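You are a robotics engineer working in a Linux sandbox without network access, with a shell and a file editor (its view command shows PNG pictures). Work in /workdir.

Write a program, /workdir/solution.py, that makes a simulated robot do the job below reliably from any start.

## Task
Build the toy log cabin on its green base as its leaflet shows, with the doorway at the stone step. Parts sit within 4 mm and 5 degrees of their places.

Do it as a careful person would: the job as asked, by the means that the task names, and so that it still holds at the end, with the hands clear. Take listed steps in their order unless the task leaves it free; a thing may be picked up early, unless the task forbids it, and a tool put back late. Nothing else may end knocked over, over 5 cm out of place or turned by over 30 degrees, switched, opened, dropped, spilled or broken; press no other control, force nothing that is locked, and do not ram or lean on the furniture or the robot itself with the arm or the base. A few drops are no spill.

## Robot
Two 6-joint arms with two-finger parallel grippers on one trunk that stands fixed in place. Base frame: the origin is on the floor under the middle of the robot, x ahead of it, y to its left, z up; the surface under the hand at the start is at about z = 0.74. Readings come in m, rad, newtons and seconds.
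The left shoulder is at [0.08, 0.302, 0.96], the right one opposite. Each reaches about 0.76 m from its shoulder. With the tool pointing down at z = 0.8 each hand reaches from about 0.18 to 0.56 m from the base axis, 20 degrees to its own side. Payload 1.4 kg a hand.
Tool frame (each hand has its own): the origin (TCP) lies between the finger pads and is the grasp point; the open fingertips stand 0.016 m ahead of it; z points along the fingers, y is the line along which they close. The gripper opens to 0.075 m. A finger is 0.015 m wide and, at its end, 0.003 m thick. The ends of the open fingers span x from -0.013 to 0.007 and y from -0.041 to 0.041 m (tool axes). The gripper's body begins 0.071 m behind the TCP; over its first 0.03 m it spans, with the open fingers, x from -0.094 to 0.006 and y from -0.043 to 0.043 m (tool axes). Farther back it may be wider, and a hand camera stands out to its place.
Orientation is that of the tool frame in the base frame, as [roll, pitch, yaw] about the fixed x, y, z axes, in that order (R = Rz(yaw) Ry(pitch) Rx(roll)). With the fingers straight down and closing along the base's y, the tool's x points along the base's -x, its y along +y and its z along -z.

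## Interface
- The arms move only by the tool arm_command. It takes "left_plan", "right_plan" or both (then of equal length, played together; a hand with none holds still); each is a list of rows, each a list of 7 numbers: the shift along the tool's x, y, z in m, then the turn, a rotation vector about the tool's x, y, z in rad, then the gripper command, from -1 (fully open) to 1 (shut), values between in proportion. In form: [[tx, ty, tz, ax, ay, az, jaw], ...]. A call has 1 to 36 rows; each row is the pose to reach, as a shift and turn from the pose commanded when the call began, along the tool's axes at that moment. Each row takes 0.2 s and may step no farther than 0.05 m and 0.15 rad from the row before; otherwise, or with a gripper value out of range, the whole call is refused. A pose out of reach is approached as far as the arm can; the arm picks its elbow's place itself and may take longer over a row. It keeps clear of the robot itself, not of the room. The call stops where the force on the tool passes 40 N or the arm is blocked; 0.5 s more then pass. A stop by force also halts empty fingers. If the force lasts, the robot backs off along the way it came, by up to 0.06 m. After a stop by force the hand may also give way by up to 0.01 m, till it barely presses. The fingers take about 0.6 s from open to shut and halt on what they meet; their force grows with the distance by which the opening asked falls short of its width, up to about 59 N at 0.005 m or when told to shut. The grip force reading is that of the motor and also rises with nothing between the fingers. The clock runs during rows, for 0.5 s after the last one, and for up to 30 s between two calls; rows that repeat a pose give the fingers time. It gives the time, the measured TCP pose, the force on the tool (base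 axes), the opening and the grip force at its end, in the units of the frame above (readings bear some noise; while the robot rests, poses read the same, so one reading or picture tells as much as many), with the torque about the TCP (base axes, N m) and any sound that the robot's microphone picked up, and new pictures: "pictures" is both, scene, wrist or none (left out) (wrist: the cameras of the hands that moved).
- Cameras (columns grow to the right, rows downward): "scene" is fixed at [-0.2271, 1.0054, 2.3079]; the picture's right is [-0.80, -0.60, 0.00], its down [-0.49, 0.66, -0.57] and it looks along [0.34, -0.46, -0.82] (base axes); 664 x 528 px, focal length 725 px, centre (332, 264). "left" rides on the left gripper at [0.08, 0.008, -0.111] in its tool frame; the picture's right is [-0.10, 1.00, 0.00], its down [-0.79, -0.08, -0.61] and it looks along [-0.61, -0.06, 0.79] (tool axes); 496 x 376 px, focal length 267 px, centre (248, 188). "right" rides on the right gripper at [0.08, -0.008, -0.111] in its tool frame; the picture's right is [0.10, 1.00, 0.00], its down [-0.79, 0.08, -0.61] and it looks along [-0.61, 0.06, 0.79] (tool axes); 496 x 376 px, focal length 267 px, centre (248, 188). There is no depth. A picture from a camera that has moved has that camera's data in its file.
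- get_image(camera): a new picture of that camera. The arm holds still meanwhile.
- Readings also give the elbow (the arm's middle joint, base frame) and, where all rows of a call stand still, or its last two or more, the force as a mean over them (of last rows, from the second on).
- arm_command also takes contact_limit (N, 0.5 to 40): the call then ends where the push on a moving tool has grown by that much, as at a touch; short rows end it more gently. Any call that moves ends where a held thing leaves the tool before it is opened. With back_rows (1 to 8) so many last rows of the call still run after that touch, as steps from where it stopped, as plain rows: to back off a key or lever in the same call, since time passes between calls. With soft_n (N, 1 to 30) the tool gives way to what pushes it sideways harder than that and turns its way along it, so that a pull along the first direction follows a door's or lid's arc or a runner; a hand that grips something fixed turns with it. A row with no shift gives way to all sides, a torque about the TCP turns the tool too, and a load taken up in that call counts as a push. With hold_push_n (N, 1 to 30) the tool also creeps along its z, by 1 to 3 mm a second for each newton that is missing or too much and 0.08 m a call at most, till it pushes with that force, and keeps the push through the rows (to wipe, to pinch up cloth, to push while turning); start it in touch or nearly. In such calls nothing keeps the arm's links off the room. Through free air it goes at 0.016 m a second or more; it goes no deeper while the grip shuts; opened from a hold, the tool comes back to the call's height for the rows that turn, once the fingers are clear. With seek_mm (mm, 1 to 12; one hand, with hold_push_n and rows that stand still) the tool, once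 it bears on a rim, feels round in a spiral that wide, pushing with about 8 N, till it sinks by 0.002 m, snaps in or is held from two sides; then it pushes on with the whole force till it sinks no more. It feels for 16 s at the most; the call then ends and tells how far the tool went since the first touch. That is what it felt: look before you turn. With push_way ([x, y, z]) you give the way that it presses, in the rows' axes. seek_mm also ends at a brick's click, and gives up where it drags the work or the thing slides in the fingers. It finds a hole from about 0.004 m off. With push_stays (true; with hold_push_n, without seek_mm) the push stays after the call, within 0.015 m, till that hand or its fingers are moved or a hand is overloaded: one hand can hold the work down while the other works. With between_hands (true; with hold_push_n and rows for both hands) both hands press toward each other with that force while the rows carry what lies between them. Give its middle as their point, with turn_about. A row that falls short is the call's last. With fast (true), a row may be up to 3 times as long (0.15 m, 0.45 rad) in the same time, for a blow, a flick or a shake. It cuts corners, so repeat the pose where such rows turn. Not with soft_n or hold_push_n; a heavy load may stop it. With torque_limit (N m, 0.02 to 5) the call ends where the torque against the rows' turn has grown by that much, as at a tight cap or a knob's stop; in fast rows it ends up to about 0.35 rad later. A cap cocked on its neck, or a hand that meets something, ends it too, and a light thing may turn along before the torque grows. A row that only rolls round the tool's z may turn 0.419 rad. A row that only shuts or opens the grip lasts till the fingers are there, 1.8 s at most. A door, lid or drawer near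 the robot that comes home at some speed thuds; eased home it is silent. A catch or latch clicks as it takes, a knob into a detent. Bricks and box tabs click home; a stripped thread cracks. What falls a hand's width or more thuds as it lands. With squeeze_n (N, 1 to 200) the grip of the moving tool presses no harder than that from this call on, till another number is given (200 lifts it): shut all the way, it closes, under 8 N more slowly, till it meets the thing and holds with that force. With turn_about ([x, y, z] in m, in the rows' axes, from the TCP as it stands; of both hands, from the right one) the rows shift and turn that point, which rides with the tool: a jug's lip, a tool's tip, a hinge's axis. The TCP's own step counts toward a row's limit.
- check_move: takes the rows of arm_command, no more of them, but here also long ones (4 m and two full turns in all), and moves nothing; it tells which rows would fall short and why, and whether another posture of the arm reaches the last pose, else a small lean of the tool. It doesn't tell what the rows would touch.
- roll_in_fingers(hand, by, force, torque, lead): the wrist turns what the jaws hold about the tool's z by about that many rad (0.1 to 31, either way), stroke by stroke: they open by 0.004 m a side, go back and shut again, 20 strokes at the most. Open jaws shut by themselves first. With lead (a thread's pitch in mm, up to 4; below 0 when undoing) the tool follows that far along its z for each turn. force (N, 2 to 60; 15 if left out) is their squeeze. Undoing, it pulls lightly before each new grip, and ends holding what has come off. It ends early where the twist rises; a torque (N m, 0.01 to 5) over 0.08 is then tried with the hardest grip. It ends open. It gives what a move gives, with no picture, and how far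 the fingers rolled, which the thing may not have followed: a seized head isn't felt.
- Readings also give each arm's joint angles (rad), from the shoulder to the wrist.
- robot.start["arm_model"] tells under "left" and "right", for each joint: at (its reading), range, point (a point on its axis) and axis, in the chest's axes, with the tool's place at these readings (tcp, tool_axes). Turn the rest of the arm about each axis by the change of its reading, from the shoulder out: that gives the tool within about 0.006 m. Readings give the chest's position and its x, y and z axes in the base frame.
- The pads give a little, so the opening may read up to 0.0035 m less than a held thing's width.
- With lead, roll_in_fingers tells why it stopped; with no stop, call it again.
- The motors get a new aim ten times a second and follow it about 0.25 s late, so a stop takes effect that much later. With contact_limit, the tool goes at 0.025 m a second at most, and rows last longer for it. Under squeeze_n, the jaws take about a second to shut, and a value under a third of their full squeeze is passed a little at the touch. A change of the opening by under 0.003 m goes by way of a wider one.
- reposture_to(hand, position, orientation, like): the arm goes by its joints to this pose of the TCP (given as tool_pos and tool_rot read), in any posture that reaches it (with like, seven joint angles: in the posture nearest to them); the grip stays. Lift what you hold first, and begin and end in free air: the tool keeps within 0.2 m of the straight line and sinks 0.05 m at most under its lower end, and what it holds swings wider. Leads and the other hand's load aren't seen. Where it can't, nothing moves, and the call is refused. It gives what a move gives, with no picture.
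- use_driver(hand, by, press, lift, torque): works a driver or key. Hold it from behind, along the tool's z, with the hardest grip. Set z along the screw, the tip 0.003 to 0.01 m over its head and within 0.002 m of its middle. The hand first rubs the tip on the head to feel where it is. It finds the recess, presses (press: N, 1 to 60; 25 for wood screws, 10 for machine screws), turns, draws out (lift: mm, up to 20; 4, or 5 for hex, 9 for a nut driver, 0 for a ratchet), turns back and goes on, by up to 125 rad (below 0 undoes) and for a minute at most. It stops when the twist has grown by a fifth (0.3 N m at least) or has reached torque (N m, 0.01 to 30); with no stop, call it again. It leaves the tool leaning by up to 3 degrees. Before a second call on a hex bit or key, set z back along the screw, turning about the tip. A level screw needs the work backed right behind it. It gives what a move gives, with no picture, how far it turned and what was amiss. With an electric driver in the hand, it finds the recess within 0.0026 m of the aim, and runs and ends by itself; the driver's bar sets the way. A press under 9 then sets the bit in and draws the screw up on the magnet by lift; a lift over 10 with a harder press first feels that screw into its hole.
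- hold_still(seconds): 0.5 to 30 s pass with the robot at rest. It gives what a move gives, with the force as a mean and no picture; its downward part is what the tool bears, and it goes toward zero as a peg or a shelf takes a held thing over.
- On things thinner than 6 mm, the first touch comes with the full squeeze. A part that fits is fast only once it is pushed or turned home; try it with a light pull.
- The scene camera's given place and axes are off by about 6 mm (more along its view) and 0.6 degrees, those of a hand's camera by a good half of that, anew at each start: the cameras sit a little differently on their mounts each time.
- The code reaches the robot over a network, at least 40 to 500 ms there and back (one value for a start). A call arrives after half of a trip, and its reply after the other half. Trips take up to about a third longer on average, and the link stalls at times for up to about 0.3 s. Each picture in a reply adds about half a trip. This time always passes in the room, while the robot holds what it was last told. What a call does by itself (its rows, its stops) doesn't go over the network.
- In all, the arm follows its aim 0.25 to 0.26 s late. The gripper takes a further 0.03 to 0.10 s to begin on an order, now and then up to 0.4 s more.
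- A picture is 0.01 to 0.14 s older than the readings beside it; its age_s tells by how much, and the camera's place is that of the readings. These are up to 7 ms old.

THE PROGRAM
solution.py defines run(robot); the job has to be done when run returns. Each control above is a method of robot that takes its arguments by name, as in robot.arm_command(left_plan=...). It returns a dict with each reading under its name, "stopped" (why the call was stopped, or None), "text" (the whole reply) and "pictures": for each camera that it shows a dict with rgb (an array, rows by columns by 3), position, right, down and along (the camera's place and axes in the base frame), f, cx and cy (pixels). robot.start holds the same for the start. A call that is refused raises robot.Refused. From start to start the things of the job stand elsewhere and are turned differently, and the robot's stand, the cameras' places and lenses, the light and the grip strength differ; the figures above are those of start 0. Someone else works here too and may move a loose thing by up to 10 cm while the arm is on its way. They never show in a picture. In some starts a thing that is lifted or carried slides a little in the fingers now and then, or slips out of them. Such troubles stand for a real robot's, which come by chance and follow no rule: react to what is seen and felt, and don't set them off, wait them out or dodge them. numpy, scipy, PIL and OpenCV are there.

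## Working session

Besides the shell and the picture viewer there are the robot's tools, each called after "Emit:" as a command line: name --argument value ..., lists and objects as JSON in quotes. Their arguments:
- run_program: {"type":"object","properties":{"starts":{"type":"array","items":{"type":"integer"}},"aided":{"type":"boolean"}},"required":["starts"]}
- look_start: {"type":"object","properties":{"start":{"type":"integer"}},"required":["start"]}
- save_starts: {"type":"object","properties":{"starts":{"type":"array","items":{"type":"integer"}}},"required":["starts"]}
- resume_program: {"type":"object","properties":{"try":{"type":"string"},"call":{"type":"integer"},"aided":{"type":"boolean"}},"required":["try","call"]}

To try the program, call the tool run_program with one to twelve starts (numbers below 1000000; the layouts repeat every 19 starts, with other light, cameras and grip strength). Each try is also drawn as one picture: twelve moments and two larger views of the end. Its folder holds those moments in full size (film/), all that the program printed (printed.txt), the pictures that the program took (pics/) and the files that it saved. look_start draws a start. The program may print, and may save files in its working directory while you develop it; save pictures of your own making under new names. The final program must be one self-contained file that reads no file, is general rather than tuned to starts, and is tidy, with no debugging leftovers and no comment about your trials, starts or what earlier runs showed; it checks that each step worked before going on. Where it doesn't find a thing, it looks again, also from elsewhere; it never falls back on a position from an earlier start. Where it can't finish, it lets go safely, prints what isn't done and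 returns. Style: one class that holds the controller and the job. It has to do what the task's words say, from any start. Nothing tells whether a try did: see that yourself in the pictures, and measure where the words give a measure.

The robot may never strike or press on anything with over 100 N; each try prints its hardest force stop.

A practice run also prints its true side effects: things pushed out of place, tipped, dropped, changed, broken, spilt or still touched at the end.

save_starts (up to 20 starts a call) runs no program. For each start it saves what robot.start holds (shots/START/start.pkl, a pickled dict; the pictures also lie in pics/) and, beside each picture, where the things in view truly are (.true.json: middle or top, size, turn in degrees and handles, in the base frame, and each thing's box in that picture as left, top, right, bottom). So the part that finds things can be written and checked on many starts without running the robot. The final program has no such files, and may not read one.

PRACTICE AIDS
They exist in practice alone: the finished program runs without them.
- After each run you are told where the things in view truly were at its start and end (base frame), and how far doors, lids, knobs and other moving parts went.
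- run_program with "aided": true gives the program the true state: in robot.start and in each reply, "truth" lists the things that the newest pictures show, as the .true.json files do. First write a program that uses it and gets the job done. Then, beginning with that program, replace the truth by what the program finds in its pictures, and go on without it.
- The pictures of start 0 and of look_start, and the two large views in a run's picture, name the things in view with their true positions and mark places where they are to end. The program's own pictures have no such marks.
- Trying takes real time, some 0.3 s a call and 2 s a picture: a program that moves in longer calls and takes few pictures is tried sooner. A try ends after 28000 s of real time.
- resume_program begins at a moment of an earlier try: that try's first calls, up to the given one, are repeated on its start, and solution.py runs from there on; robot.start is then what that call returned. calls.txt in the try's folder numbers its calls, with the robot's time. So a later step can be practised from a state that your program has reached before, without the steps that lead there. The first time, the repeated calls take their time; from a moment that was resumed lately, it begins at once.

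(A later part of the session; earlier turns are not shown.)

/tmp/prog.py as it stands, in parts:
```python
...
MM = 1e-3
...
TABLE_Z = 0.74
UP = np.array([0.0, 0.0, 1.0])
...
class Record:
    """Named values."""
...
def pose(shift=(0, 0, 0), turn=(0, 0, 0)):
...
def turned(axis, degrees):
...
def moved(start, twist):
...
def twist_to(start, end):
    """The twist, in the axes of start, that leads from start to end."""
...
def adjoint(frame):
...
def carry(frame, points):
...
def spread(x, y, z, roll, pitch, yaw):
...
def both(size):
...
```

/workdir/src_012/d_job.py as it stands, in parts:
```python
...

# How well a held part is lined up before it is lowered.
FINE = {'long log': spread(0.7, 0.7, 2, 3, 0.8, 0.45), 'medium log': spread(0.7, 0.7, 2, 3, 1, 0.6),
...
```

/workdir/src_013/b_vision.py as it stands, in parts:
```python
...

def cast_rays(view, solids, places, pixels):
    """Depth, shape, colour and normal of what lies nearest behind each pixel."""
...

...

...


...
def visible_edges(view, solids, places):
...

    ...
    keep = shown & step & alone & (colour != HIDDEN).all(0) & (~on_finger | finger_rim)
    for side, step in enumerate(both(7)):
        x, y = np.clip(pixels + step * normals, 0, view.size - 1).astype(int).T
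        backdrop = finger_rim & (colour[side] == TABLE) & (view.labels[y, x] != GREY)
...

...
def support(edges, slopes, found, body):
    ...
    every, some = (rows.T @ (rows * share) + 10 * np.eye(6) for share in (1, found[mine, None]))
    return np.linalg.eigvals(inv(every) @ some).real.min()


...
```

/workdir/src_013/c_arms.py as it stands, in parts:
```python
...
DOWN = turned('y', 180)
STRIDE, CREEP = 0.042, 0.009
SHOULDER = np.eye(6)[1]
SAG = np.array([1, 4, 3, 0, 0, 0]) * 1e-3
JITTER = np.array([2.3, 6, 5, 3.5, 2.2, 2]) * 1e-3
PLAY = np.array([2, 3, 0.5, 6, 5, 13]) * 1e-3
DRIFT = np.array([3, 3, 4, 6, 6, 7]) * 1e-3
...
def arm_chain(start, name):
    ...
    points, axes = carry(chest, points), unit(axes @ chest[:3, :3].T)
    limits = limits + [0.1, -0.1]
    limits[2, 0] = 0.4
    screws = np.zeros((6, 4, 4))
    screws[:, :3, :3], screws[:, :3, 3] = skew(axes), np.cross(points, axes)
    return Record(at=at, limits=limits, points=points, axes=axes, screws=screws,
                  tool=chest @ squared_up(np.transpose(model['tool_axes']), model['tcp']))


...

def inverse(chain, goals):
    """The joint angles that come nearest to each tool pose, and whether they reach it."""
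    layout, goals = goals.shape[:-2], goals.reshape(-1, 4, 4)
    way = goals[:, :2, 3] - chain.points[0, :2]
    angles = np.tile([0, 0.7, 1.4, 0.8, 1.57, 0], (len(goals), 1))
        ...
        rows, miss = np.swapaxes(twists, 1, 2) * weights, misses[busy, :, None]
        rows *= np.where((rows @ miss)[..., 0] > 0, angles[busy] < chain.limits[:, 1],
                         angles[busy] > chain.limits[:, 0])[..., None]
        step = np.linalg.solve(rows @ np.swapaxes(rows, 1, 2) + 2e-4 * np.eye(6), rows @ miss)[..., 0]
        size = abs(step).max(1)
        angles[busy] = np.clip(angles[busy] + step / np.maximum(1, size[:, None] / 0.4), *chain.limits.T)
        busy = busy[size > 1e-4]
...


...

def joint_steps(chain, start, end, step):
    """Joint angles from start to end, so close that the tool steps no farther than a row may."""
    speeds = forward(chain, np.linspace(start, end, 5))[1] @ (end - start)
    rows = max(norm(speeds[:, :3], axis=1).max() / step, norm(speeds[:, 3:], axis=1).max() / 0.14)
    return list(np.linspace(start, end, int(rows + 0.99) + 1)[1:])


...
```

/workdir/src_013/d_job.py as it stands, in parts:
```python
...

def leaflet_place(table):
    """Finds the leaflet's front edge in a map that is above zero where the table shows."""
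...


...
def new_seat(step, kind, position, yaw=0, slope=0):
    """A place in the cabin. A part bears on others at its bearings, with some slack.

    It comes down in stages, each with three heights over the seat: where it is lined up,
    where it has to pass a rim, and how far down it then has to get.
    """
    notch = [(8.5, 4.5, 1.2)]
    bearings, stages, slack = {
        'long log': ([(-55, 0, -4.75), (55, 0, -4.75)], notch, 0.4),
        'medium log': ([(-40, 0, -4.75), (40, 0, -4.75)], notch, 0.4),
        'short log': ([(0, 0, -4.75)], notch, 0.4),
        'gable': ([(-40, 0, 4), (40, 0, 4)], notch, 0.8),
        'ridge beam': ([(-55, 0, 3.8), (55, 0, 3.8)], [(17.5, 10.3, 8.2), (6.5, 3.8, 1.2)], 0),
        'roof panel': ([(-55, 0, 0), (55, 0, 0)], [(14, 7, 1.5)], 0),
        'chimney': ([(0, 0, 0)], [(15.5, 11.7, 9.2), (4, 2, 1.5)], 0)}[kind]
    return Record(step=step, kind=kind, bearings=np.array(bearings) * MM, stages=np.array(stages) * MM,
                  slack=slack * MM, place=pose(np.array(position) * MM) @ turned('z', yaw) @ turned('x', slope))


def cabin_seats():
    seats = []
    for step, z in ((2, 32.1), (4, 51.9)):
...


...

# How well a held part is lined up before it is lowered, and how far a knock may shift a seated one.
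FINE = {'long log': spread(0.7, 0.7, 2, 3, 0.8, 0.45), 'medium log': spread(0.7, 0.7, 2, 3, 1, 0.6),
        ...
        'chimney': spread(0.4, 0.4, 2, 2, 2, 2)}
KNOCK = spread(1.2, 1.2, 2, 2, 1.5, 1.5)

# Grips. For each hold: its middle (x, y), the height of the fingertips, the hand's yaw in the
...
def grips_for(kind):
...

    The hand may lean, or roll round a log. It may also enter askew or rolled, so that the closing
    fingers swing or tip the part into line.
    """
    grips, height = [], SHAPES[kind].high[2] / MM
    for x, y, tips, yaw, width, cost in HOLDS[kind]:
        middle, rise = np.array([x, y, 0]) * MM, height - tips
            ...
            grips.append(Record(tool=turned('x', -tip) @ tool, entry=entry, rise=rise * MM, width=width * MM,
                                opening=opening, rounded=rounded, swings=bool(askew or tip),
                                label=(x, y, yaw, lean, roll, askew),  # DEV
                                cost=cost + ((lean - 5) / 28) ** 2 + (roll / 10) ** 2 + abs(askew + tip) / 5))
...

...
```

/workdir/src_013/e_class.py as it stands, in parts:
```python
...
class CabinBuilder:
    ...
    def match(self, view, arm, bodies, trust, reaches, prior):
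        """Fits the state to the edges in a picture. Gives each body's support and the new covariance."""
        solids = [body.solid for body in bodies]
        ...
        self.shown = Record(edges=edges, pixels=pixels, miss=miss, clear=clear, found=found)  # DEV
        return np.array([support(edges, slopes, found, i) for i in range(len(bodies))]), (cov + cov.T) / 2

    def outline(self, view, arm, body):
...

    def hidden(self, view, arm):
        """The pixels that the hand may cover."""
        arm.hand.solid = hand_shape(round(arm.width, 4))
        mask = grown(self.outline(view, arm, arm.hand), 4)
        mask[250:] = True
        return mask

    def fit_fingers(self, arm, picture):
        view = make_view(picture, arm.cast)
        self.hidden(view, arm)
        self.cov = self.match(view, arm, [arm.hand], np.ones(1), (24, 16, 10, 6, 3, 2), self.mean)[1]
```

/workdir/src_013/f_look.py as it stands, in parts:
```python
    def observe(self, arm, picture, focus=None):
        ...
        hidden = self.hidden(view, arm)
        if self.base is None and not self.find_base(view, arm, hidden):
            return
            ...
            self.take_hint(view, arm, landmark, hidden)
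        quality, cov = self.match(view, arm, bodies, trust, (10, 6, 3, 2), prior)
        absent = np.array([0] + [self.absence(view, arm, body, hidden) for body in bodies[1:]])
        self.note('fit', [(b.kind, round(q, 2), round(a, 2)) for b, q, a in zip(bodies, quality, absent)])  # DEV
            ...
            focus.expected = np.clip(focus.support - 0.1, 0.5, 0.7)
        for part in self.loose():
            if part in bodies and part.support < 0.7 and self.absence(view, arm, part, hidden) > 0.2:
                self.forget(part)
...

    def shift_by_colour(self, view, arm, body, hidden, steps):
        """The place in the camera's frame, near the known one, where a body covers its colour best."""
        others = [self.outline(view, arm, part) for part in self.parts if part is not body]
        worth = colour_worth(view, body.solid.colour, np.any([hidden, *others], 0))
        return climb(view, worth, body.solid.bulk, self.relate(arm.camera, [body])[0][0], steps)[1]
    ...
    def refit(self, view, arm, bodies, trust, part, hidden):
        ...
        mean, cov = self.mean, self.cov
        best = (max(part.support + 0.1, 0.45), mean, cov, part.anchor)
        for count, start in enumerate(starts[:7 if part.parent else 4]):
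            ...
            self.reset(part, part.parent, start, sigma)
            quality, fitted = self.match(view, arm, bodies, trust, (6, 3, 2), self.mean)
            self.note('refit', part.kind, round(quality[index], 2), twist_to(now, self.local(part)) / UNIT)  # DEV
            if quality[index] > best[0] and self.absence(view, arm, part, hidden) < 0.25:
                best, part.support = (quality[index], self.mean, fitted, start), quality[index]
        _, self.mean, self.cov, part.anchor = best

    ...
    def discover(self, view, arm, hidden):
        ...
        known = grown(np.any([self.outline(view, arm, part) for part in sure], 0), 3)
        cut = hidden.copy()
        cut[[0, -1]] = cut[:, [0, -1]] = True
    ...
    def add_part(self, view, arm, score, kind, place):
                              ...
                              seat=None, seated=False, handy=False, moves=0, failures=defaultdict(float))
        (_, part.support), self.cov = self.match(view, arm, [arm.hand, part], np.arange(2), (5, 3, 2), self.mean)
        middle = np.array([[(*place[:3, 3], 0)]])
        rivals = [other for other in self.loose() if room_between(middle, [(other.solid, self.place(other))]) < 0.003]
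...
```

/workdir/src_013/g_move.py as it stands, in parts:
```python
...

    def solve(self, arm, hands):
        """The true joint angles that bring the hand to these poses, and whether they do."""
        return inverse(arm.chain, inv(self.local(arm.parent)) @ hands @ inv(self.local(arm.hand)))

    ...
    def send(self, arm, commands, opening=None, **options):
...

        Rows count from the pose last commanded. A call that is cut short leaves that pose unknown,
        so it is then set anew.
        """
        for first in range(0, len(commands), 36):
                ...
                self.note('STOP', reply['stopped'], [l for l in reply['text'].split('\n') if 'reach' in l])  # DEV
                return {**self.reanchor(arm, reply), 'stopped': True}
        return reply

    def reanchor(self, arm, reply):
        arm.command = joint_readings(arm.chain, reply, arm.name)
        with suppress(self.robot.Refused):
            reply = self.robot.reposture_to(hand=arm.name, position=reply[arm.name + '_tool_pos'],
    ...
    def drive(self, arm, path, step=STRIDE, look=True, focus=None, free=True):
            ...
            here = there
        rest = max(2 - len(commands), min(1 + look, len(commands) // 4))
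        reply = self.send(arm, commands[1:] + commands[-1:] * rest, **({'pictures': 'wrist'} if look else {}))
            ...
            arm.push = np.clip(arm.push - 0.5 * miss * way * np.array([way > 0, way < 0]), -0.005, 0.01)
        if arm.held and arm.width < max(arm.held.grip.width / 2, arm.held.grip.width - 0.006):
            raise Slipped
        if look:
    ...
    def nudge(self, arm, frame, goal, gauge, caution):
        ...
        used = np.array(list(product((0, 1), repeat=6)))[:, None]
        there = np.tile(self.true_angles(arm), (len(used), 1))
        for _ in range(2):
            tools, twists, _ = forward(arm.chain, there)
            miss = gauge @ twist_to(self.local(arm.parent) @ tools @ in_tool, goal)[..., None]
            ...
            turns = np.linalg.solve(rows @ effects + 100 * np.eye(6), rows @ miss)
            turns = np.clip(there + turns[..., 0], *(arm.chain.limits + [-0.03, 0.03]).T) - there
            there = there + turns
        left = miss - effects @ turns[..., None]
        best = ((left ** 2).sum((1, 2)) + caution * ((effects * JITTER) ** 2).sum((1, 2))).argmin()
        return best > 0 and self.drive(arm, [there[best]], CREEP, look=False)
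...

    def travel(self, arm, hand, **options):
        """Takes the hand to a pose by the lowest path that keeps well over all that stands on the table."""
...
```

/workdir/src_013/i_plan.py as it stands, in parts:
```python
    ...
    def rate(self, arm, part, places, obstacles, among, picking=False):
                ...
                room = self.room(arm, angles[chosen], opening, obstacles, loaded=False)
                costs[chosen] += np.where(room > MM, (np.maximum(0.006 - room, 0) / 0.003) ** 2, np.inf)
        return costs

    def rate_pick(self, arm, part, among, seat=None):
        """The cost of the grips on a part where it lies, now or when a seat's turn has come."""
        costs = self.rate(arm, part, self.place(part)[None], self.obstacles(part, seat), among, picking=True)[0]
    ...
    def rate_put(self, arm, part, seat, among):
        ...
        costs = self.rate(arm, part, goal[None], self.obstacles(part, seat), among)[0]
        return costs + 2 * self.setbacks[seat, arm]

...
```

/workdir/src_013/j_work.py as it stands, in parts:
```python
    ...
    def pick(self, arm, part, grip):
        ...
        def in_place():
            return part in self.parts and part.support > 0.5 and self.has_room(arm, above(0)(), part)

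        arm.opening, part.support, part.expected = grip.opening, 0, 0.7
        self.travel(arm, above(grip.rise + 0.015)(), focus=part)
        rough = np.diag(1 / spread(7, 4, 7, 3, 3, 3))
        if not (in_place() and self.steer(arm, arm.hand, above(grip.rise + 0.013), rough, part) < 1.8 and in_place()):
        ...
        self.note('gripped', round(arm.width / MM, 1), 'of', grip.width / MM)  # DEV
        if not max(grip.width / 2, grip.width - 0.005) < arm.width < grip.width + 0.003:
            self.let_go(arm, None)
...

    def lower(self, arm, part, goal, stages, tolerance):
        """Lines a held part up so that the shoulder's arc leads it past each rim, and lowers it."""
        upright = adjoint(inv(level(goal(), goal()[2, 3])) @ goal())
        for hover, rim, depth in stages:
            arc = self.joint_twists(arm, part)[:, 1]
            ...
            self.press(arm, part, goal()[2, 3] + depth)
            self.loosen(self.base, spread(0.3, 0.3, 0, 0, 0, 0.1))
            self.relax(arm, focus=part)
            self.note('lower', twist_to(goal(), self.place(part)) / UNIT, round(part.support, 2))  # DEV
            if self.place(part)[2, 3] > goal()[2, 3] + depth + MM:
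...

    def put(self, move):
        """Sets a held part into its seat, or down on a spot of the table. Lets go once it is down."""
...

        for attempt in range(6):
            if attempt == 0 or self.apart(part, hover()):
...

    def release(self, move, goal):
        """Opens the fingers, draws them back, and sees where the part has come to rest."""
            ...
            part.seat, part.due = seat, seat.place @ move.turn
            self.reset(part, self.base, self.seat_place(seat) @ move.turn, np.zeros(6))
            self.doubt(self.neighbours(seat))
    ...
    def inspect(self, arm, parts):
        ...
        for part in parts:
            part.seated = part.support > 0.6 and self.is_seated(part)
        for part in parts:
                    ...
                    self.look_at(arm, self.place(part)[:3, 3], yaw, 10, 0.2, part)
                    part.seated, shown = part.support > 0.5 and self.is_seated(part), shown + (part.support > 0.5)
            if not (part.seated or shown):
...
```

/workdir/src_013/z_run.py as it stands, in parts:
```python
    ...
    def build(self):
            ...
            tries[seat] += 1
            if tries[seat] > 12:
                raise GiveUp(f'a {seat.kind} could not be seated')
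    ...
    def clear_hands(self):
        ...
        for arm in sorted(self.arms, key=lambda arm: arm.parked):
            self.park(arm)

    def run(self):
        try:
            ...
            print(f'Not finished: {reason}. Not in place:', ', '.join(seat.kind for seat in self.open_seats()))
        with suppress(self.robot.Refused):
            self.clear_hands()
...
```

View /workdir/v/a.png

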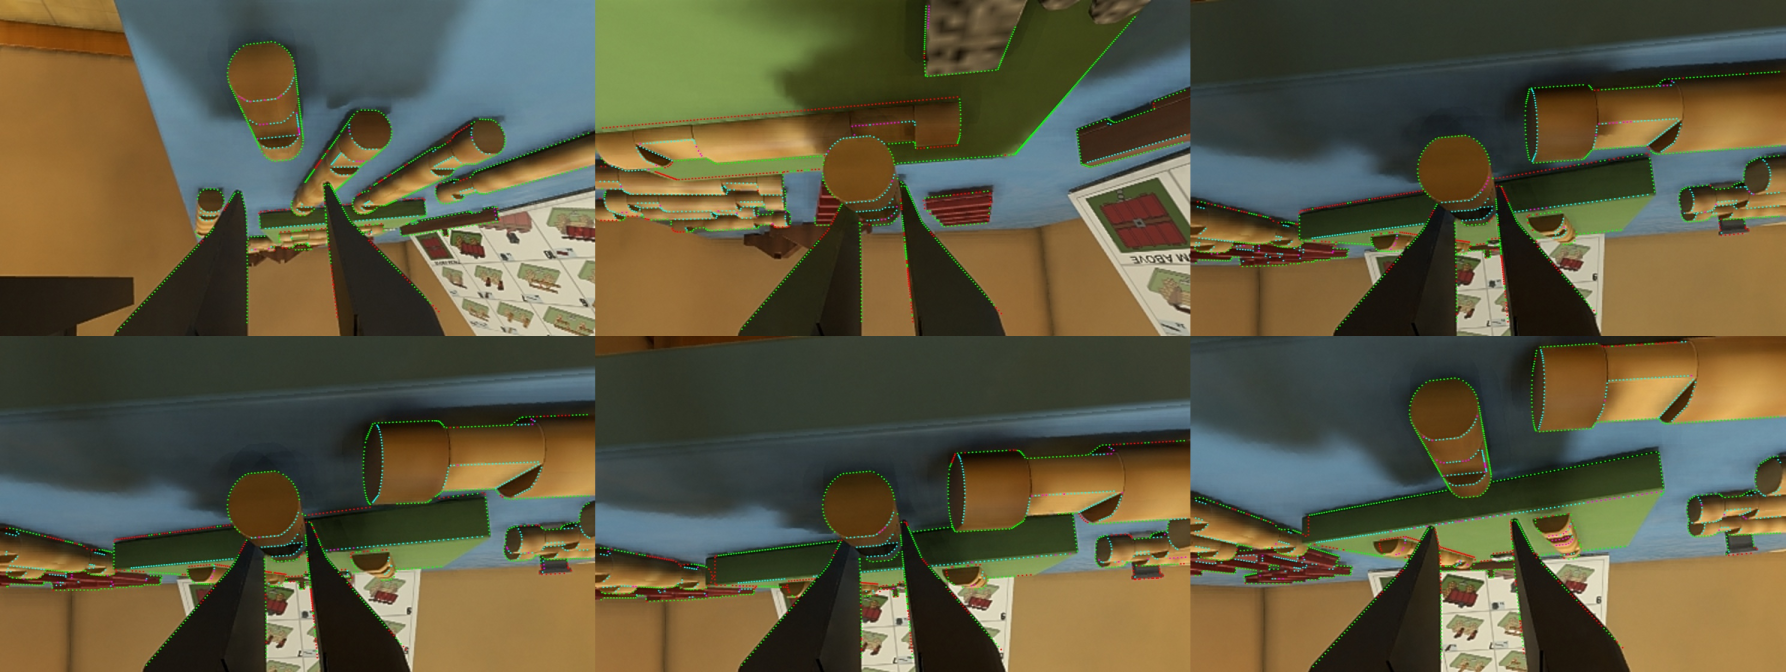

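```bash
cd /workdir && : > src/extra.py && python3 - <<'E'
import re
def sub(f,a,b,n=1):
    s=open('src/'+f).read(); assert s.count(a)>=1,(f,a); assert n!=1 or s.count(a)==1,(f,a,s.count(a)); open('src/'+f,'w').write(s.replace(a,b))
# arms
sub('c_arms.py',"JITTER = np.array([2.3, 6, 5, 3.5, 2.2, 2]) * 1e-3\n","")
sub('c_arms.py',"STRIDE, CREEP = 0.042, 0.009\n","STRIDE, CREEP = 0.042, 0.009\nLEAST_BEND, TRAVEL_BEND = 0.55, 0.8\n")
sub('c_arms.py',"    limits = limits + [0.1, -0.1]\n    limits[2, 0] = 0.4\n","")
sub('c_arms.py',"Record(at=at, limits=limits,","Record(at=at, limits=limits + [0.1, -0.1],")
sub('c_arms.py','''def inverse(chain, goals):
    """The joint angles that come nearest to each tool pose, and whether they reach it."""
    layout, goals = goals.shape[:-2], goals.reshape(-1, 4, 4)
''','''def joint_limits(chain, bend=LEAST_BEND):
    """The lowest and highest angles to use. With its elbow nearly straight an arm swings."""
    return np.maximum(chain.limits[:, 0], [-9, -9, bend, -9, -9, -9]), chain.limits[:, 1]


def inverse(chain, goals, bend):
    """The joint angles that come nearest to each tool pose, and whether they reach it."""
    layout, goals = goals.shape[:-2], goals.reshape(-1, 4, 4)
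    low, high = joint_limits(chain, bend)
''')
sub('c_arms.py','''angles[busy] < chain.limits[:, 1],
                         angles[busy] > chain.limits[:, 0])[..., None]''','''angles[busy] < high, angles[busy] > low)[..., None]''')
sub('c_arms.py',"0.4), *chain.limits.T)","0.4), low, high)")
sub('c_arms.py','''def joint_steps(chain, start, end, step):''','''def jitter(angles):
    """How far each joint is apt to miss a small move."""
    return np.array([2.3, 6, 14 / min(angles[2], 1.6) ** 2, 3.5, 2.2, 2]) * 1e-3


def joint_steps(chain, start, end, step):''')
sub('c_arms.py','''    rows = max(norm(speeds[:, :3], axis=1).max() / step, norm(speeds[:, 3:], axis=1).max() / 0.14)
''','''    rows = max(norm(speeds[:, :3], axis=1).max() / step, norm(speeds[:, 3:], axis=1).max() / 0.14,
               abs(end - start)[2] / (0.14 * start[2] * end[2]))
''')
# vision
sub('b_vision.py','''def cast_rays(view, solids, places, pixels):''','''def behind_robot(view, camera):
    """The pixels in which the robot's own shoulder plate shows."""
    ways = rays(view, np.argwhere(view.labels >= 0)[:, ::-1] + 0.5) @ camera[:3, :3].T
    sides = np.array([SHAPES['robot'].low - 3 * MM, SHAPES['robot'].high + 3 * MM]) - camera[:3, 3]
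    one, other = sides[..., None] / (ways.T + 1e-12)
    entry = np.minimum(one, other).max(0)
    return ((entry > 0) & (entry < np.maximum(one, other).min(0))).reshape(view.labels.shape)


def cast_rays(view, solids, places, pixels):''')
sub('b_vision.py','''    for side, step in enumerate(both(7)):
''','''    keep &= ~view.blocked[tuple(pixels.astype(int).T[::-1])]
    for side, step in enumerate(both(7)):
''')
sub('b_vision.py',"    return np.linalg.eigvals(inv(every) @ some).real.min()\n","    return np.linalg.eigvals(inv(every) @ some).real.min() * min(mine.sum() / 20, 1)\n")
sub('e_class.py','''        """Fits the state to the edges in a picture. Gives each body's support and the new covariance."""''',
 '''        """Fits the state to a picture's edges. Gives each body's support and edges found, and the covariance."""''')
sub('e_class.py','''        return np.array([support(edges, slopes, found, i) for i in range(len(bodies))]), (cov + cov.T) / 2
''','''        return Record(support=np.array([support(edges, slopes, found, i) for i in range(len(bodies))]),
                      found=np.bincount(edges.body, found, len(bodies)), cov=(cov + cov.T) / 2)
''')
sub('e_class.py','''    def hidden(self, view, arm):
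        """The pixels that the hand may cover."""
        arm.hand.solid = hand_shape(round(arm.width, 4))
        mask = grown(self.outline(view, arm, arm.hand), 4)
        mask[250:] = True
        return mask

    def fit_fingers(self, arm, picture):
        view = make_view(picture, arm.cast)
        self.hidden(view, arm)
        self.cov = self.match(view, arm, [arm.hand], np.ones(1), (24, 16, 10, 6, 3, 2), self.mean)[1]
''','''    def view_from(self, arm, picture):
        """A picture made ready for use. The robot's trunk and the hand hide some of it."""
        view, arm.hand.solid = make_view(picture, arm.cast), hand_shape(round(arm.width, 4))
        view.blocked = behind_robot(view, self.place(arm.camera))
        view.hidden = grown(view.blocked | self.outline(view, arm, arm.hand), 4)
        view.hidden[250:] = True
        return view

    def fit_fingers(self, arm, picture):
        view = self.view_from(arm, picture)
        self.cov = self.match(view, arm, [arm.hand], np.ones(1), (24, 16, 10, 6, 3, 2), self.mean).cov
''')
s=open('src/f_look.py').read()
s=s.replace('''        view = make_view(picture, arm.cast)
        hidden = self.hidden(view, arm)
''','''        view = self.view_from(arm, picture)
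''')
s=s.replace(', hidden)',')').replace(', hidden, ',', ').replace('~hidden','~view.hidden').replace('np.any([hidden,','np.any([view.hidden,').replace('cut = hidden.copy()','cut = view.hidden.copy()').replace('recognise_base(view, camera)','recognise_base(view, camera, view.hidden)')
open('src/f_look.py','w').write(s)
sub('f_look.py',s[s.index("        quality, cov = self.match(view, arm, bodies, trust, (10, 6, 3, 2), prior)\n        absent"):s.index("        for part in self.loose():\n            if part in bodies")],
'''        fit = self.match(view, arm, bodies, trust, (10, 6, 3, 2), prior)
        absent = np.array([0] + [self.absence(view, arm, body) for body in bodies[1:]])
        self.note('fit', [(b.kind, round(q, 2), round(a, 2)) for b, q, a in zip(bodies, fit.support, absent)])  # DEV
        least = np.array([(0.3 if body is focus else 0.5) * (body in self.loose()) for body in bodies])
        cabin = np.array([self.base in (body, body.parent) for body in bodies])
        astray = areas[self.base] > 4000 and fit.support[cabin].max() < 0.25
        gone = ((absent > 0.2) & (fit.support < 0.7)) | (fit.support < least) | (cabin & astray)
        if gone.any():
            self.mean, trust = prior, trust * ~gone
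            fit = self.match(view, arm, bodies, trust, (10, 6, 3, 2), prior)
        self.cov = fit.cov
        for body, share, found, lack in zip(bodies, fit.support, fit.found, absent):
            there = lack < 0.2 or share > 0.7
            body.support, body.found = share * there, found * there
        if astray:
            self.refit(view, arm, bodies, trust, self.base)
        self.base.lost = astray and self.base.support < 0.25
        if focus in bodies and focus.support < focus.expected:
            self.refit(view, arm, bodies, trust, focus)
            focus.expected = np.clip(focus.support - 0.1, 0.25, 0.7)
''')
sub('f_look.py',"best = (max(part.support + 0.1, 0.45), mean, cov, part.anchor)","best = (max(part.support + 0.1, 0.35), mean, cov, part.anchor)")
sub('f_look.py','''            quality, fitted = self.match(view, arm, bodies, trust, (6, 3, 2), self.mean)
            self.note('refit', part.kind, round(quality[index], 2), twist_to(now, self.local(part)) / UNIT)  # DEV
            if quality[index] > best[0] and self.absence(view, arm, part) < 0.25:
                best, part.support = (quality[index], self.mean, fitted, start), quality[index]
''','''            fit = self.match(view, arm, bodies, trust, (6, 3, 2), self.mean)
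            self.note('refit', part.kind, round(fit.support[index], 2), fit.found[index], part.found, twist_to(now, self.local(part)) / UNIT)  # DEV
            if fit.support[index] > best[0] and fit.found[index] > 0.95 * part.found and self.absence(view, arm, part) < 0.25:
                part.support, part.found = fit.support[index], fit.found[index]
                best = (part.support, self.mean, fit.cov, start)
''')
sub('f_look.py','''        (_, part.support), self.cov = self.match(view, arm, [arm.hand, part], np.arange(2), (5, 3, 2), self.mean)
''','''        fit = self.match(view, arm, [arm.hand, part], np.arange(2), (5, 3, 2), self.mean)
        part.support, self.cov = fit.support[1], fit.cov
''')
# moving
sub('g_move.py','''    def solve(self, arm, hands):''','''    def solve(self, arm, hands, bend=LEAST_BEND):''')
sub('g_move.py',"@ hands @ inv(self.local(arm.hand)))","@ hands @ inv(self.local(arm.hand)), bend)")
sub('g_move.py','''        Rows count from the pose last commanded. A call that is cut short leaves that pose unknown,
        so it is then set anew.
        """''','''        Rows count from the pose last commanded. A call that is cut short leaves that pose unknown,
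        so it is then set anew; a stop also takes the other hand's command back to where that hand is.
        """''')
sub('g_move.py','''                return {**self.reanchor(arm, reply), 'stopped': True}
''','''                return {**self.reanchor(arm, reply), 'stopped': reply['stopped'] or 'out of reach'}
''')
sub('g_move.py','''        arm.command = joint_readings(arm.chain, reply, arm.name)
''','''        for each in self.arms if reply['stopped'] else [arm]:
            each.command = joint_readings(each.chain, reply, each.name)
''')
sub('g_move.py',"rest = max(2 - len(commands), min(1 + look, len(commands) // 4))","rest = max(2 - len(commands), min(1 + look * (1 + (here[2] < TRAVEL_BEND)), len(commands) // 4))")
sub('g_move.py',"        if arm.held and arm.width < max(arm.held.grip.width / 2, arm.held.grip.width - 0.006):\n",
 "        if arm.held and (arm.width < arm.held.grip.least - MM or 'left the tool' in (reply['stopped'] or '')):\n")
sub('g_move.py',"        there = np.tile(self.true_angles(arm), (len(used), 1))\n","        there = np.tile(self.true_angles(arm), (len(used), 1))\n        low, high = joint_limits(arm.chain)\n")
sub('g_move.py',"*(arm.chain.limits + [-0.03, 0.03]).T) - there","low - 0.025, high + 0.025) - there")
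sub('g_move.py',"((effects * JITTER) ** 2)","((effects * jitter(there[0])) ** 2)")
s=open('src/g_move.py').read()
i=s.index("    def travel(self")
s=s[:i]+'''    def route(self, arm, hand):
        """The lowest path to a hand pose that keeps well over all that stands on the table."""
        opening, obstacles = max(arm.opening, arm.width), self.obstacles()
        goal = self.solve(arm, hand)[0]
        ends = self.hand_at(arm, np.array([self.true_angles(arm), goal]))
        x, y, z, radius = np.moveaxis(carry_balls(ends, self.hand_cloud(arm, opening)), -1, 0)
        near = norm(ends[0, :2, 3] - ends[1, :2, 3]) < 0.03 and norm(twist_to(*ends)[3:]) < 0.3
        floor = ends[:, 2, 3].max() if near else TABLE_Z + 0.064 + (ends[:, 2, 3] - z.min(1)).max()
        _, side, top = SHAPES['robot'].high
        under = (z - radius < top) & (abs(y) - radius < side)
        ends[:, 0, 3] += np.maximum(0, (SHAPES['robot'].high[0] + 0.015 + radius - x) * under).max(1)
        bend = LEAST_BEND if near else TRAVEL_BEND
        routes = []
        for pull, height in product((0, 0.06, 0.14), floor + np.arange(0, 0.17, 0.02)):
            tops = ends.copy()
            tops[:, 2, 3] = np.maximum(ends[:, 2, 3], height)
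            vias = self.hand_at(arm, np.linspace(*self.solve(arm, tops, bend)[0], 4))
            vias[:, 2, 3] = np.linspace(*tops[:, 2, 3], 4)
            vias[:, 0, 3] -= np.clip(vias[:, 0, 3] - 0.42, 0, pull)
            path = self.solve(arm, np.concatenate([tops[:1], vias, tops[1:]]), bend)[0]
            rooms = self.room(arm, np.linspace(path[:-1], path[1:], 7).reshape(-1, 6), opening, obstacles)
            routes.append((np.maximum((0.008 if near else 0.016) - rooms, 0).sum(), path))
            if routes[-1][0] == 0:
                break
        first, last = self.solve(arm, ends)[0]
        path = np.vstack([first, min(routes, key=lambda route: route[0])[1], last, goal])
        self.note('travel', len(routes), round(min(route[0] for route in routes) * 1000))  # DEV
        for i in reversed(range(len(path) - 1)):
            path[i] = np.where(abs(path[i] - path[i + 1]) < 0.01, path[i + 1], path[i])
        return path

    def travel(self, arm, hand, **options):
        """Takes a hand to a pose, with the other one out of the way. After a stop it tries once more, slowly."""
        for other in self.arms:
            if other is not arm and not other.parked:
                self.park(other)
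        arm.parked = False
        return any(self.drive(arm, self.route(arm, hand), step, **options) for step in (STRIDE, STRIDE / 2))

    def park(self, arm):
        for height in (0.96, 1.02):
            hand = hand_pose((0.26, arm.side * 0.36, height), 10 * arm.side)
            arm.parked = arm.parked or self.drive(arm, self.route(arm, hand), look=False)
        if not arm.parked:
            raise GiveUp(f'the {arm.name} arm is stuck')
'''
open('src/g_move.py','w').write(s)
E
grep -n "hidden" src/f_look.py; grep -n "step < STRIDE\|step == STRIDE" src/*.py
```

```text
10:        areas = {part: (self.outline(view, arm, part) & ~view.hidden).sum() for part in self.things()}
67:        labels = view.labels[grown(self.outline(view, arm, body), -1) & ~view.hidden]
73:        worth = colour_worth(view, body.solid.colour, np.any([view.hidden, *others], 0))
120:        if ((view.labels == GREEN) & ~view.hidden).sum() < 8000:
123:        misfit, place = recognise_base(view, camera, view.hidden)
126:        if misfit < 0.15 and (step & ~view.hidden & (view.labels > GREEN)).sum() > max(200, 0.6 * step.sum()):
135:        cut = view.hidden.copy()
140:            patches = grown(grown(np.isin(view.labels, colours) & ~known & ~view.hidden, -1), 1)
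src/g_move.py:67:            if step < STRIDE:
src/g_move.py:79:        if step == STRIDE or reply['stopped']:
```

```bash
cd /workdir && cat > ed.py <<'E'
def sub(f,a,b,n=1):
    s=open('/workdir/src/'+f).read(); assert s.count(a)==n,(f,a,s.count(a)); open('/workdir/src/'+f,'w').write(s.replace(a,b))
def between(f,a,z,b):
    s=open('/workdir/src/'+f).read(); assert s.count(a)==1,(f,a,s.count(a)); i=s.index(a); j=s.index(z,i) if z else len(s)
    open('/workdir/src/'+f,'w').write(s[:i]+b+s[j:])
E
python3 - <<'E'
from ed import *
between('d_job.py','''    """A place in the cabin. A part bears''','def cabin_seats','''    """A place in the cabin. A part bears on others at its bearings, with some slack.

    It comes down in stages, each with three heights over the seat: where it is lined up,
    where it has to be right over the seat to pass a rim, and how far down it then has to get.
    """
    notch, snug = [(8.5, 3, 1.2)], (0.5, 0.5)
    bearings, stages, slack = {
        'long log': ([(-55, 0, -4.75), (55, 0, -4.75)], notch, snug),
        'medium log': ([(-40, 0, -4.75), (40, 0, -4.75)], notch, snug),
        'short log': ([(0, 0, -4.75)], notch, snug),
        'gable': ([(-40, 0, 4), (40, 0, 4)], notch, (1.5, 0.5)),
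        'ridge beam': ([(-55, 0, 3.8), (55, 0, 3.8)], [(17.5, 10.3, 8.2), (6.5, 3.3, 1.2)], (0.3, 0)),
        'roof panel': ([(-55, 0, 0), (55, 0, 0)], [(14, 3, 1.5)], (1.5, 0)),
        'chimney': ([(0, 0, 0)], [(15.5, 11.7, 9.2), (4, 1, 1.5)], (0, 0))}[kind]
    return Record(step=step, kind=kind, bearings=np.array(bearings) * MM, stages=np.array(stages) * MM,
                  slack=np.array([*slack, 0.3]) * MM,
                  place=pose(np.array(position) * MM) @ turned('z', yaw) @ turned('x', slope))


''')
sub('d_job.py',"# How well a held part is lined up before it is lowered, and how far a knock may shift a seated one.","# How well a held part is lined up before it is lowered.")
sub('d_job.py',"KNOCK = spread(1.2, 1.2, 2, 2, 1.5, 1.5)\n","""
# How far a seated part may shift when it is let go or knocked, and when a part above it is pushed.
KNOCK, JOLT = spread(1.2, 1.2, 2, 2, 1.5, 1.5), spread(0.4, 0.5, 0.05, 0.3, 0.05, 0.25)
""")
sub('d_job.py',"""opening=opening, rounded=rounded, swings=bool(askew or tip),
""","""least=max(width / 2, width - 5) * MM, opening=opening, rounded=rounded,
                                swings=bool(askew or tip), glance=(max(lean - steepest, 0) / 10) ** 2,
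""")
sub('d_job.py',"""    grips, height = [], SHAPES[kind].high[2] / MM
""","""    grips, height, steepest = [], SHAPES[kind].high[2] / MM, 40 if kind == 'roof panel' else 25
""")
sub('d_job.py',"""    fingers swing or tip the part into line.
""","""    fingers swing or tip the part into line. With much lean its camera sees a seat only at a glance.
""")
sub('i_plan.py',"return costs + 2 * self.setbacks[seat, arm]","return costs + grip_values(part.kind, 'glance') + 2 * self.setbacks[seat, arm]")
sub('j_work.py',"part.support > 0.5 and self.has_room","part.support > 0.3 and self.has_room")
sub('j_work.py',"if not max(grip.width / 2, grip.width - 0.005) < arm.width","if not grip.least < arm.width")
sub('j_work.py','''            self.loosen(self.base, spread(0.3, 0.3, 0, 0, 0, 0.1))
            self.relax(arm, focus=part)
''','''            self.look_after_push(arm)
''')
sub('j_work.py','''    def lower(self, arm, part, goal, stages, tolerance):''','''    def look_after_push(self, arm):
        self.loosen(self.base, spread(0.3, 0.3, 0, 0, 0, 0.1))
        for part in self.parts:
            self.loosen(part, JOLT * (part.parent is self.base))
        self.relax(arm, focus=arm.held)

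    def lower(self, arm, part, goal, stages, tolerance):''')
sub('j_work.py',"        upright = adjoint(inv(level(goal(), goal()[2, 3])) @ goal())\n","        upright = levelling(goal())\n")
sub('d_job.py','''def leaflet_place(table):''','''def levelling(place):
    """Turns a twist from the axes of a pose into those of the upright pose nearest to it."""
    return adjoint(inv(level(place, place[2, 3])) @ place)


def leaflet_place(table):''')
sub('j_work.py','''    def put(self, move):''','''    def centre(self, arm, part, due):
        """Shifts a held part that is down, and with it the parts below, toward the middle of their slack."""
        tolerance = np.maximum(2 * FINE[part.kind] * [0, 0, 0, 1, 1, 1], spread(1.2, 1.2, 1, 0, 0, 1))
        for _ in range(3):
            place, upright = self.place(part), levelling(self.place(part))
            miss = upright @ twist_to(place, self.place(self.base) @ due) * [1, 1, 0, 0, 0, 1]
            goal, gauge = moved(place, inv(upright) @ miss), upright / tolerance[:, None]
            self.note('centre', miss / UNIT)  # DEV
            if self.misfit(part, goal, gauge) < 1 or not self.nudge(arm, part, goal, gauge, 0.25):
                break
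            self.look_after_push(arm)

    def put(self, move):''')
between('j_work.py','''        for attempt in range(6):''','    def release','''        def is_down(margin):
            miss = carry(self.place(part), bearings) - carry(goal(), bearings)
            return miss[:, 2].max() < margin and (not seat or abs(miss).max() < 0.005)

        for attempt in range(8):
            if attempt == 0 or self.apart(part, hover()):
                hand = hover() @ inv(self.local(part))
                if (attempt and not self.has_room(arm, hand)) or not self.travel(arm, hand, focus=part):
                    return False
            if seat and (self.base.lost or part.support < 0.15):
                return False
            aside = self.random.uniform(-1, 1, 6) * spread(1.2, 1.2, 0, 0, 0, 0.5) * np.clip((attempt - 1) / 3, 0, 1)
            self.lower(arm, part, lambda: goal(aside), stages, tolerance)
            if is_down(0.0036 if attempt else 0.0026):
                if seat:
                    self.centre(arm, part, seat.place @ move.turn)
                self.release(move, goal())
                return True
            self.back_off(arm, UP, max(hover()[2, 3] - 0.008 - self.place(part)[2, 3], 0.003), part)
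        return False

''')
sub('j_work.py',"self.reset(part, self.base, self.seat_place(seat) @ move.turn, np.zeros(6))","""rest = self.seat_place(seat) @ move.turn
            slid = np.clip(twist_to(rest, self.local(part)), -KNOCK, KNOCK) * [1, 1, 0, 0, 0, 1]
            self.reset(part, self.base, moved(rest, slid), np.zeros(6))""")
sub('j_work.py',"part.seated = part.support > 0.6 and self.is_seated(part)","part.seated = part.support > 0.5 and self.is_seated(part)")
sub('j_work.py',"part.support > 0.5 and self.is_seated(part), shown + (part.support > 0.5)","part.support > 0.4 and self.is_seated(part), shown + (part.support > 0.4)")
sub('z_run.py',"tries[seat] > 12","tries[seat] > 16")
sub('z_run.py',"""            self.park(arm)

    def run""","""            self.park(arm)

    def run""")
sub('z_run.py',"with suppress(self.robot.Refused):","with suppress(GiveUp, self.robot.Refused):")
sub('j_work.py',"        self.travel(arm, above(grip.rise + 0.015)(), focus=part)\n","        if not self.travel(arm, above(grip.rise + 0.015)(), focus=part):\n            return False\n")
E
cat pl0.py; python3 - <<'E'
import sys; sys.path.insert(0,'/workdir')
from load import *
ims=[]
for n in (178,182,36):
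    b,arm,p,f=picture('013_start8',n); v=b.view_from(arm,p); im=p['rgb'][...,::-1].copy(); e=v.blocked^grown(v.blocked,-1); im[e]=(0,255,255); ims.append(im)
    t=time.time(); behind_robot(v,b.place(arm.camera)); print(time.time()-t)
    if n>100: b.observe(arm,p,f)
mont(ims,3,'v/a.png',1)
E
```

```text
from load import *
import multiprocessing as mp
LAY=pickle.load(open('layouts.pkl','rb'))
SIDES={0:(-.47,.66),2:(-.6,.6),3:(-.62,.58),4:(-.62,.55),5:(-.55,.62),7:(-.56,.6),8:(-.62,.57),9:(-.47,.62),10:(-.46,.62),11:(-.52,.62),12:(-.55,.6),13:(-.57,.62),14:(-.53,.62),15:(-.62,.5),16:(-.62,.58),17:(-.56,.58),18:(-.62,.5)}
def world(i):
    b=Dev(Record(start=pickle.load(open('shots/%d/start.pkl'%i,'rb')))); b.quiet=True; b.lines=[]
    for k,T in LAY[i]:
        if k=='leaflet': b.fixtures[1]=(SHAPES[k],T)
        elif k=='base': b.base=b.new_frame(None,T,spread(1,1,1,1,1,1),kind=k,solid=SHAPES[k],support=1)
        else: b.parts.append(b.new_frame(None,level(T,TABLE_Z-SHAPES[k].low[2]),spread(1,1,1,1,1,1),kind=k,solid=SHAPES[k],seat=None,seated=False,handy=False,moves=0,failures=defaultdict(float),support=1))
    b.sides=np.array(SIDES.get(i,(-.62,.6)))
    front=min(carry(T,SHAPES[k].corners)[:,0].min() for k,T in LAY[i])-.02
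    b.table[:]=np.where((CELLS[:,0]>front)&(CELLS[:,1]>b.sides[0])&(CELLS[:,1]<b.sides[1]),1,-1)
    b.seats=sorted(SEATS,key=lambda seat:(seat.step,-(b.place(b.base)@seat.place)[0,3]))
    return b
def test(i):
    b=world(i); out=[]; t=time.process_time()
    for n,seat in enumerate(b.seats):
        for _ in range(5):
            m=b.next_move(seat)
            if m is None: out.append('   %d %s NONE %s'%(n,seat.kind,[b.place(p)[:2,3].round(3).tolist() for p in b.loose(seat.kind)])); m=Record(part=b.loose(seat.kind)[0],seat=seat,turn=np.eye(4)); break
            if m.cost>5 or not m.seat: out.append('   %d %s %s %.1f %s %s %s'%(n,m.part.kind,m.arm.name,m.cost,b.place(m.part)[:2,3].round(3).tolist(),m.grip.label,'' if m.seat else '-> %s'%m.spot[:2,3].round(2).tolist()))
            if m.seat: break
            b.reset(m.part,None,m.spot@m.turn,spread(1,1,1,1,1,1)); m.part.moves+=1
        else: m=Record(part=b.loose(seat.kind)[0],seat=seat,turn=np.eye(4))
        m.part.seat,m.part.due,m.part.seated=seat,seat.place@m.turn,True; b.reset(m.part,b.base,m.part.due,spread(1,1,1,1,1,1))
    return '\n'.join(['layout %d %.0fs'%(i,time.process_time()-t)]+out)
if __name__=='__main__':
    with mp.Pool(2) as p:
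        for r in p.imap(test,[int(a) for a in sys.argv[1:]] or range(19)): print(r,flush=True)
0.05084347724914551
c0 p178 fit han:0.78 bas:0.45 lon:0.99 sho:0.77/0.29 med:0.99
c0 p178 seen right 1.0s [ 0.3 -0.1 -0.2  0.2  0.1  0.1]
0.05538606643676758
c0 p182 fit han:0.81 bas:0.54 lon:0.94/0.08 lon:1.0 roo:0.92 med:0.97 gab:0.9 sho:0.84/0.06 lon:0.92 med:0.6/0.14 sho:0.97
c0 p182 seen right 1.5s [-0.5  0.1  0.2 -0.1 -0.1 -0.1]
0.053626060485839844
```

View /workdir/v/a.png

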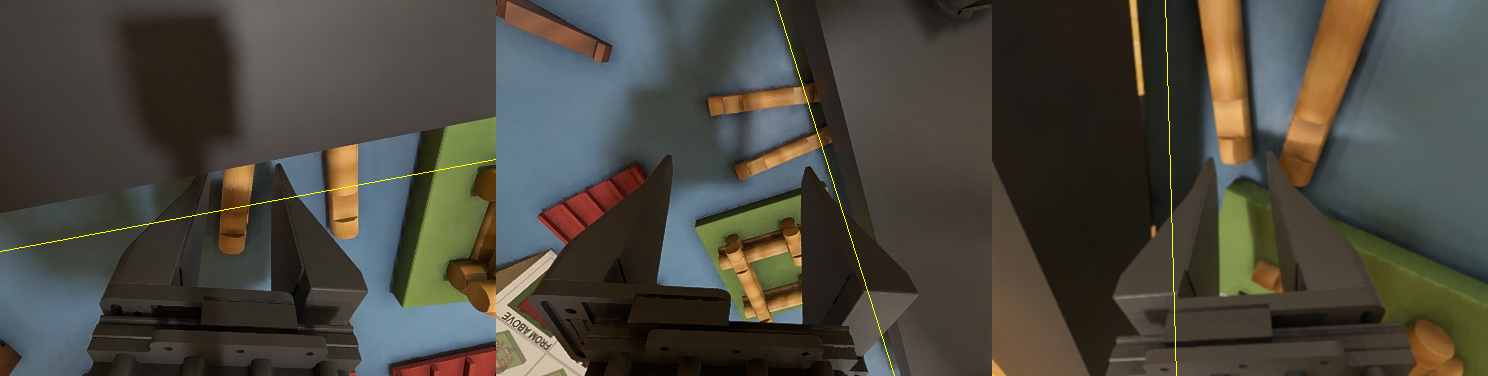

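```bash
cd /workdir && python3 - <<'E'
from ed import *
sub('b_vision.py',"np.array([SHAPES['robot'].low - 3 * MM, SHAPES['robot'].high + 3 * MM])","np.array([SHAPES['robot'].low, SHAPES['robot'].high])")
sub('i_plan.py',"""                costs[chosen] += np.where(room > MM, (np.maximum(0.006 - room, 0) / 0.003) ** 2, np.inf)
        return costs
""","""                costs[chosen] += np.where(room > MM, (np.maximum(0.006 - room, 0) / 0.003) ** 2, np.inf)
        chosen = np.isfinite(costs)
        costs[chosen] += 2 * (room_between(carry_balls(hands[chosen], SIGHT), self.fixtures).min(1) < 0)
        return costs
""")
sub('c_arms.py',"SHOULDER = np.eye(6)[1]\n","SHOULDER = np.eye(6)[1]\nSIGHT = np.linspace((70, 0, -95, 5), (20, 0, -20, 5), 4) * MM\n")
E
timeout 570 python3 pl0.py 2>&1 | cut -c1-130
```

```text
layout 0 43s
   14 ridge beam left 5.8 [0.66, 0.392] (0, 0, 90, 40, 0, 0) 
layout 1 78s
   16 roof panel right 11.7 [0.785, -0.285] (-76, -26, 90, 50, 0, 0) -> [0.43, -0.4]
   17 chimney left 8.1 [0.76, 0.346] (0, 0, 0, 55, 0, 0) -> [0.31, 0.12]
layout 2 23s
   15 roof panel left 6.6 [0.521, -0.206] (-38, -26, 90, 45, 0, 0) 
layout 3 42s
   14 ridge beam left 9.0 [0.632, 0.032] (-14, 0, 0, 50, 0, 15) -> [0.31, -0.0]
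layout 4 73s
   6 short log left 5.6 [0.642, 0.341] (20, 0, 0, 30, 16, 0) 
   13 gable right 8.4 [0.447, -0.575] (-65, 0, 0, 40, 0, 0) 
   14 ridge beam left 5.8 [0.628, 0.169] (0, 0, 90, 30, 0, 0) -> [0.39, 0.08]
   16 roof panel right 6.6 [0.699, -0.385] (-20, 0, 0, 40, 0, 0) -> [0.35, -0.28]
layout 5 21s
layout 6 41s
   0 short log left 5.3 [0.398, 0.397] (-20, 0, 0, 30, 8, 0) 
   5 short log left 5.5 [0.463, 0.392] (-20, 0, 0, 30, 8, 0) 
   13 gable right 6.8 [0.459, -0.55] (-14, 0, 0, 30, 0, 15) 
   14 ridge beam right 17.1 [0.722, -0.044] (-74, 0, 0, 45, -16, 0) -> [0.43, 0.28]
   15 roof panel right 7.5 [0.562, -0.292] (0, -26, 90, 50, 0, 0) 
layout 7 62s
   16 roof panel left 8.9 [0.595, -0.003] (-55, 0, 0, 45, 0, 0) -> [0.51, 0.36]
layout 8 41s
   1 long log right 13.6 [0.18, 0.199] (-70, 0, 0, 30, 24, 0) -> [0.51, -0.32]
   7 short log left 11.1 [0.185, 0.395] (20, 0, 0, -20, -24, 0) -> [0.35, 0.32]
layout 9 33s
   12 gable right 3.1 [0.274, -0.262] (-14, 0, 0, 0, 0, 0) -> [0.27, -0.08]
   16 roof panel right 3.8 [0.627, -0.177] (0, 0, 90, 30, 0, 0) -> [0.47, -0.36]
layout 10 32s
   6 short log left 5.1 [0.321, 0.59] (20, 0, 0, 0, 16, 0) 
   7 short log left 7.5 [0.471, 0.587] (-20, 0, 0, 50, 8, 0) -> [0.47, 0.36]
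layout 11 51s
   15 roof panel right 7.0 [0.513, -0.22] (0, 0, 90, 0, 0, 0) -> [0.47, -0.2]
   16 roof panel right 5.9 [0.665, -0.265] (0, 0, 90, 45, 0, -15) 
   17 chimney left 11.1 [0.744, 0.494] (-7, 0, 0, 55, 0, 0) -> [0.39, 0.36]
layout 12 46s
   13 gable right 4.6 [0.425, -0.496] (-14, 0, 0, -30, 0, 0) -> [0.39, -0.16]
   14 ridge beam left 11.0 [0.724, 0.452] (0, 0, 90, 50, 0, 15) -> [0.47, 0.36]
   16 roof panel right 6.0 [0.634, -0.286] (38, 0, 90, -10, 0, 0) 
layout 13 21s
layout 14 40s
   7 short log left 5.4 [0.454, 0.588] (20, 0, 0, 0, 16, 0) 
   12 gable right 3.1 [0.337, -0.366] (-14, 0, 0, 0, 0, 0) -> [0.35, -0.08]
   16 roof panel right 5.6 [0.69, -0.183] (0, 0, 90, 50, 0, 0) -> [0.39, -0.08]
layout 15 76s
   5 short log left 5.1 [0.494, 0.313] (-20, 0, 0, 30, -8, 0) 
   13 gable right 5.0 [0.572, -0.584] (-65, 0, 0, 30, 0, 0) 
   14 ridge beam left 7.5 [0.685, 0.406] (0, 0, 90, 45, 0, 0) -> [0.43, 0.08]
   16 roof panel right 9.5 [0.758, -0.357] (-55, 0, 0, 45, 0, 0) -> [0.43, -0.32]
   17 chimney left 6.1 [0.708, 0.296] (0, 0, 0, 45, 0, 0) 
layout 16 36s
   15 roof panel right 4.6 [0.537, -0.257] (0, 0, 90, 40, 0, 0) -> [0.39, 0.2]
   16 roof panel right 6.5 [0.688, -0.356] (-20, 0, 0, 30, 0, 0) -> [0.55, -0.36]
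layout 17 21s
layout 18 23s
   14 ridge beam right 6.8 [0.593, -0.041] (-14, 0, 0, 40, 0, -15) 
```

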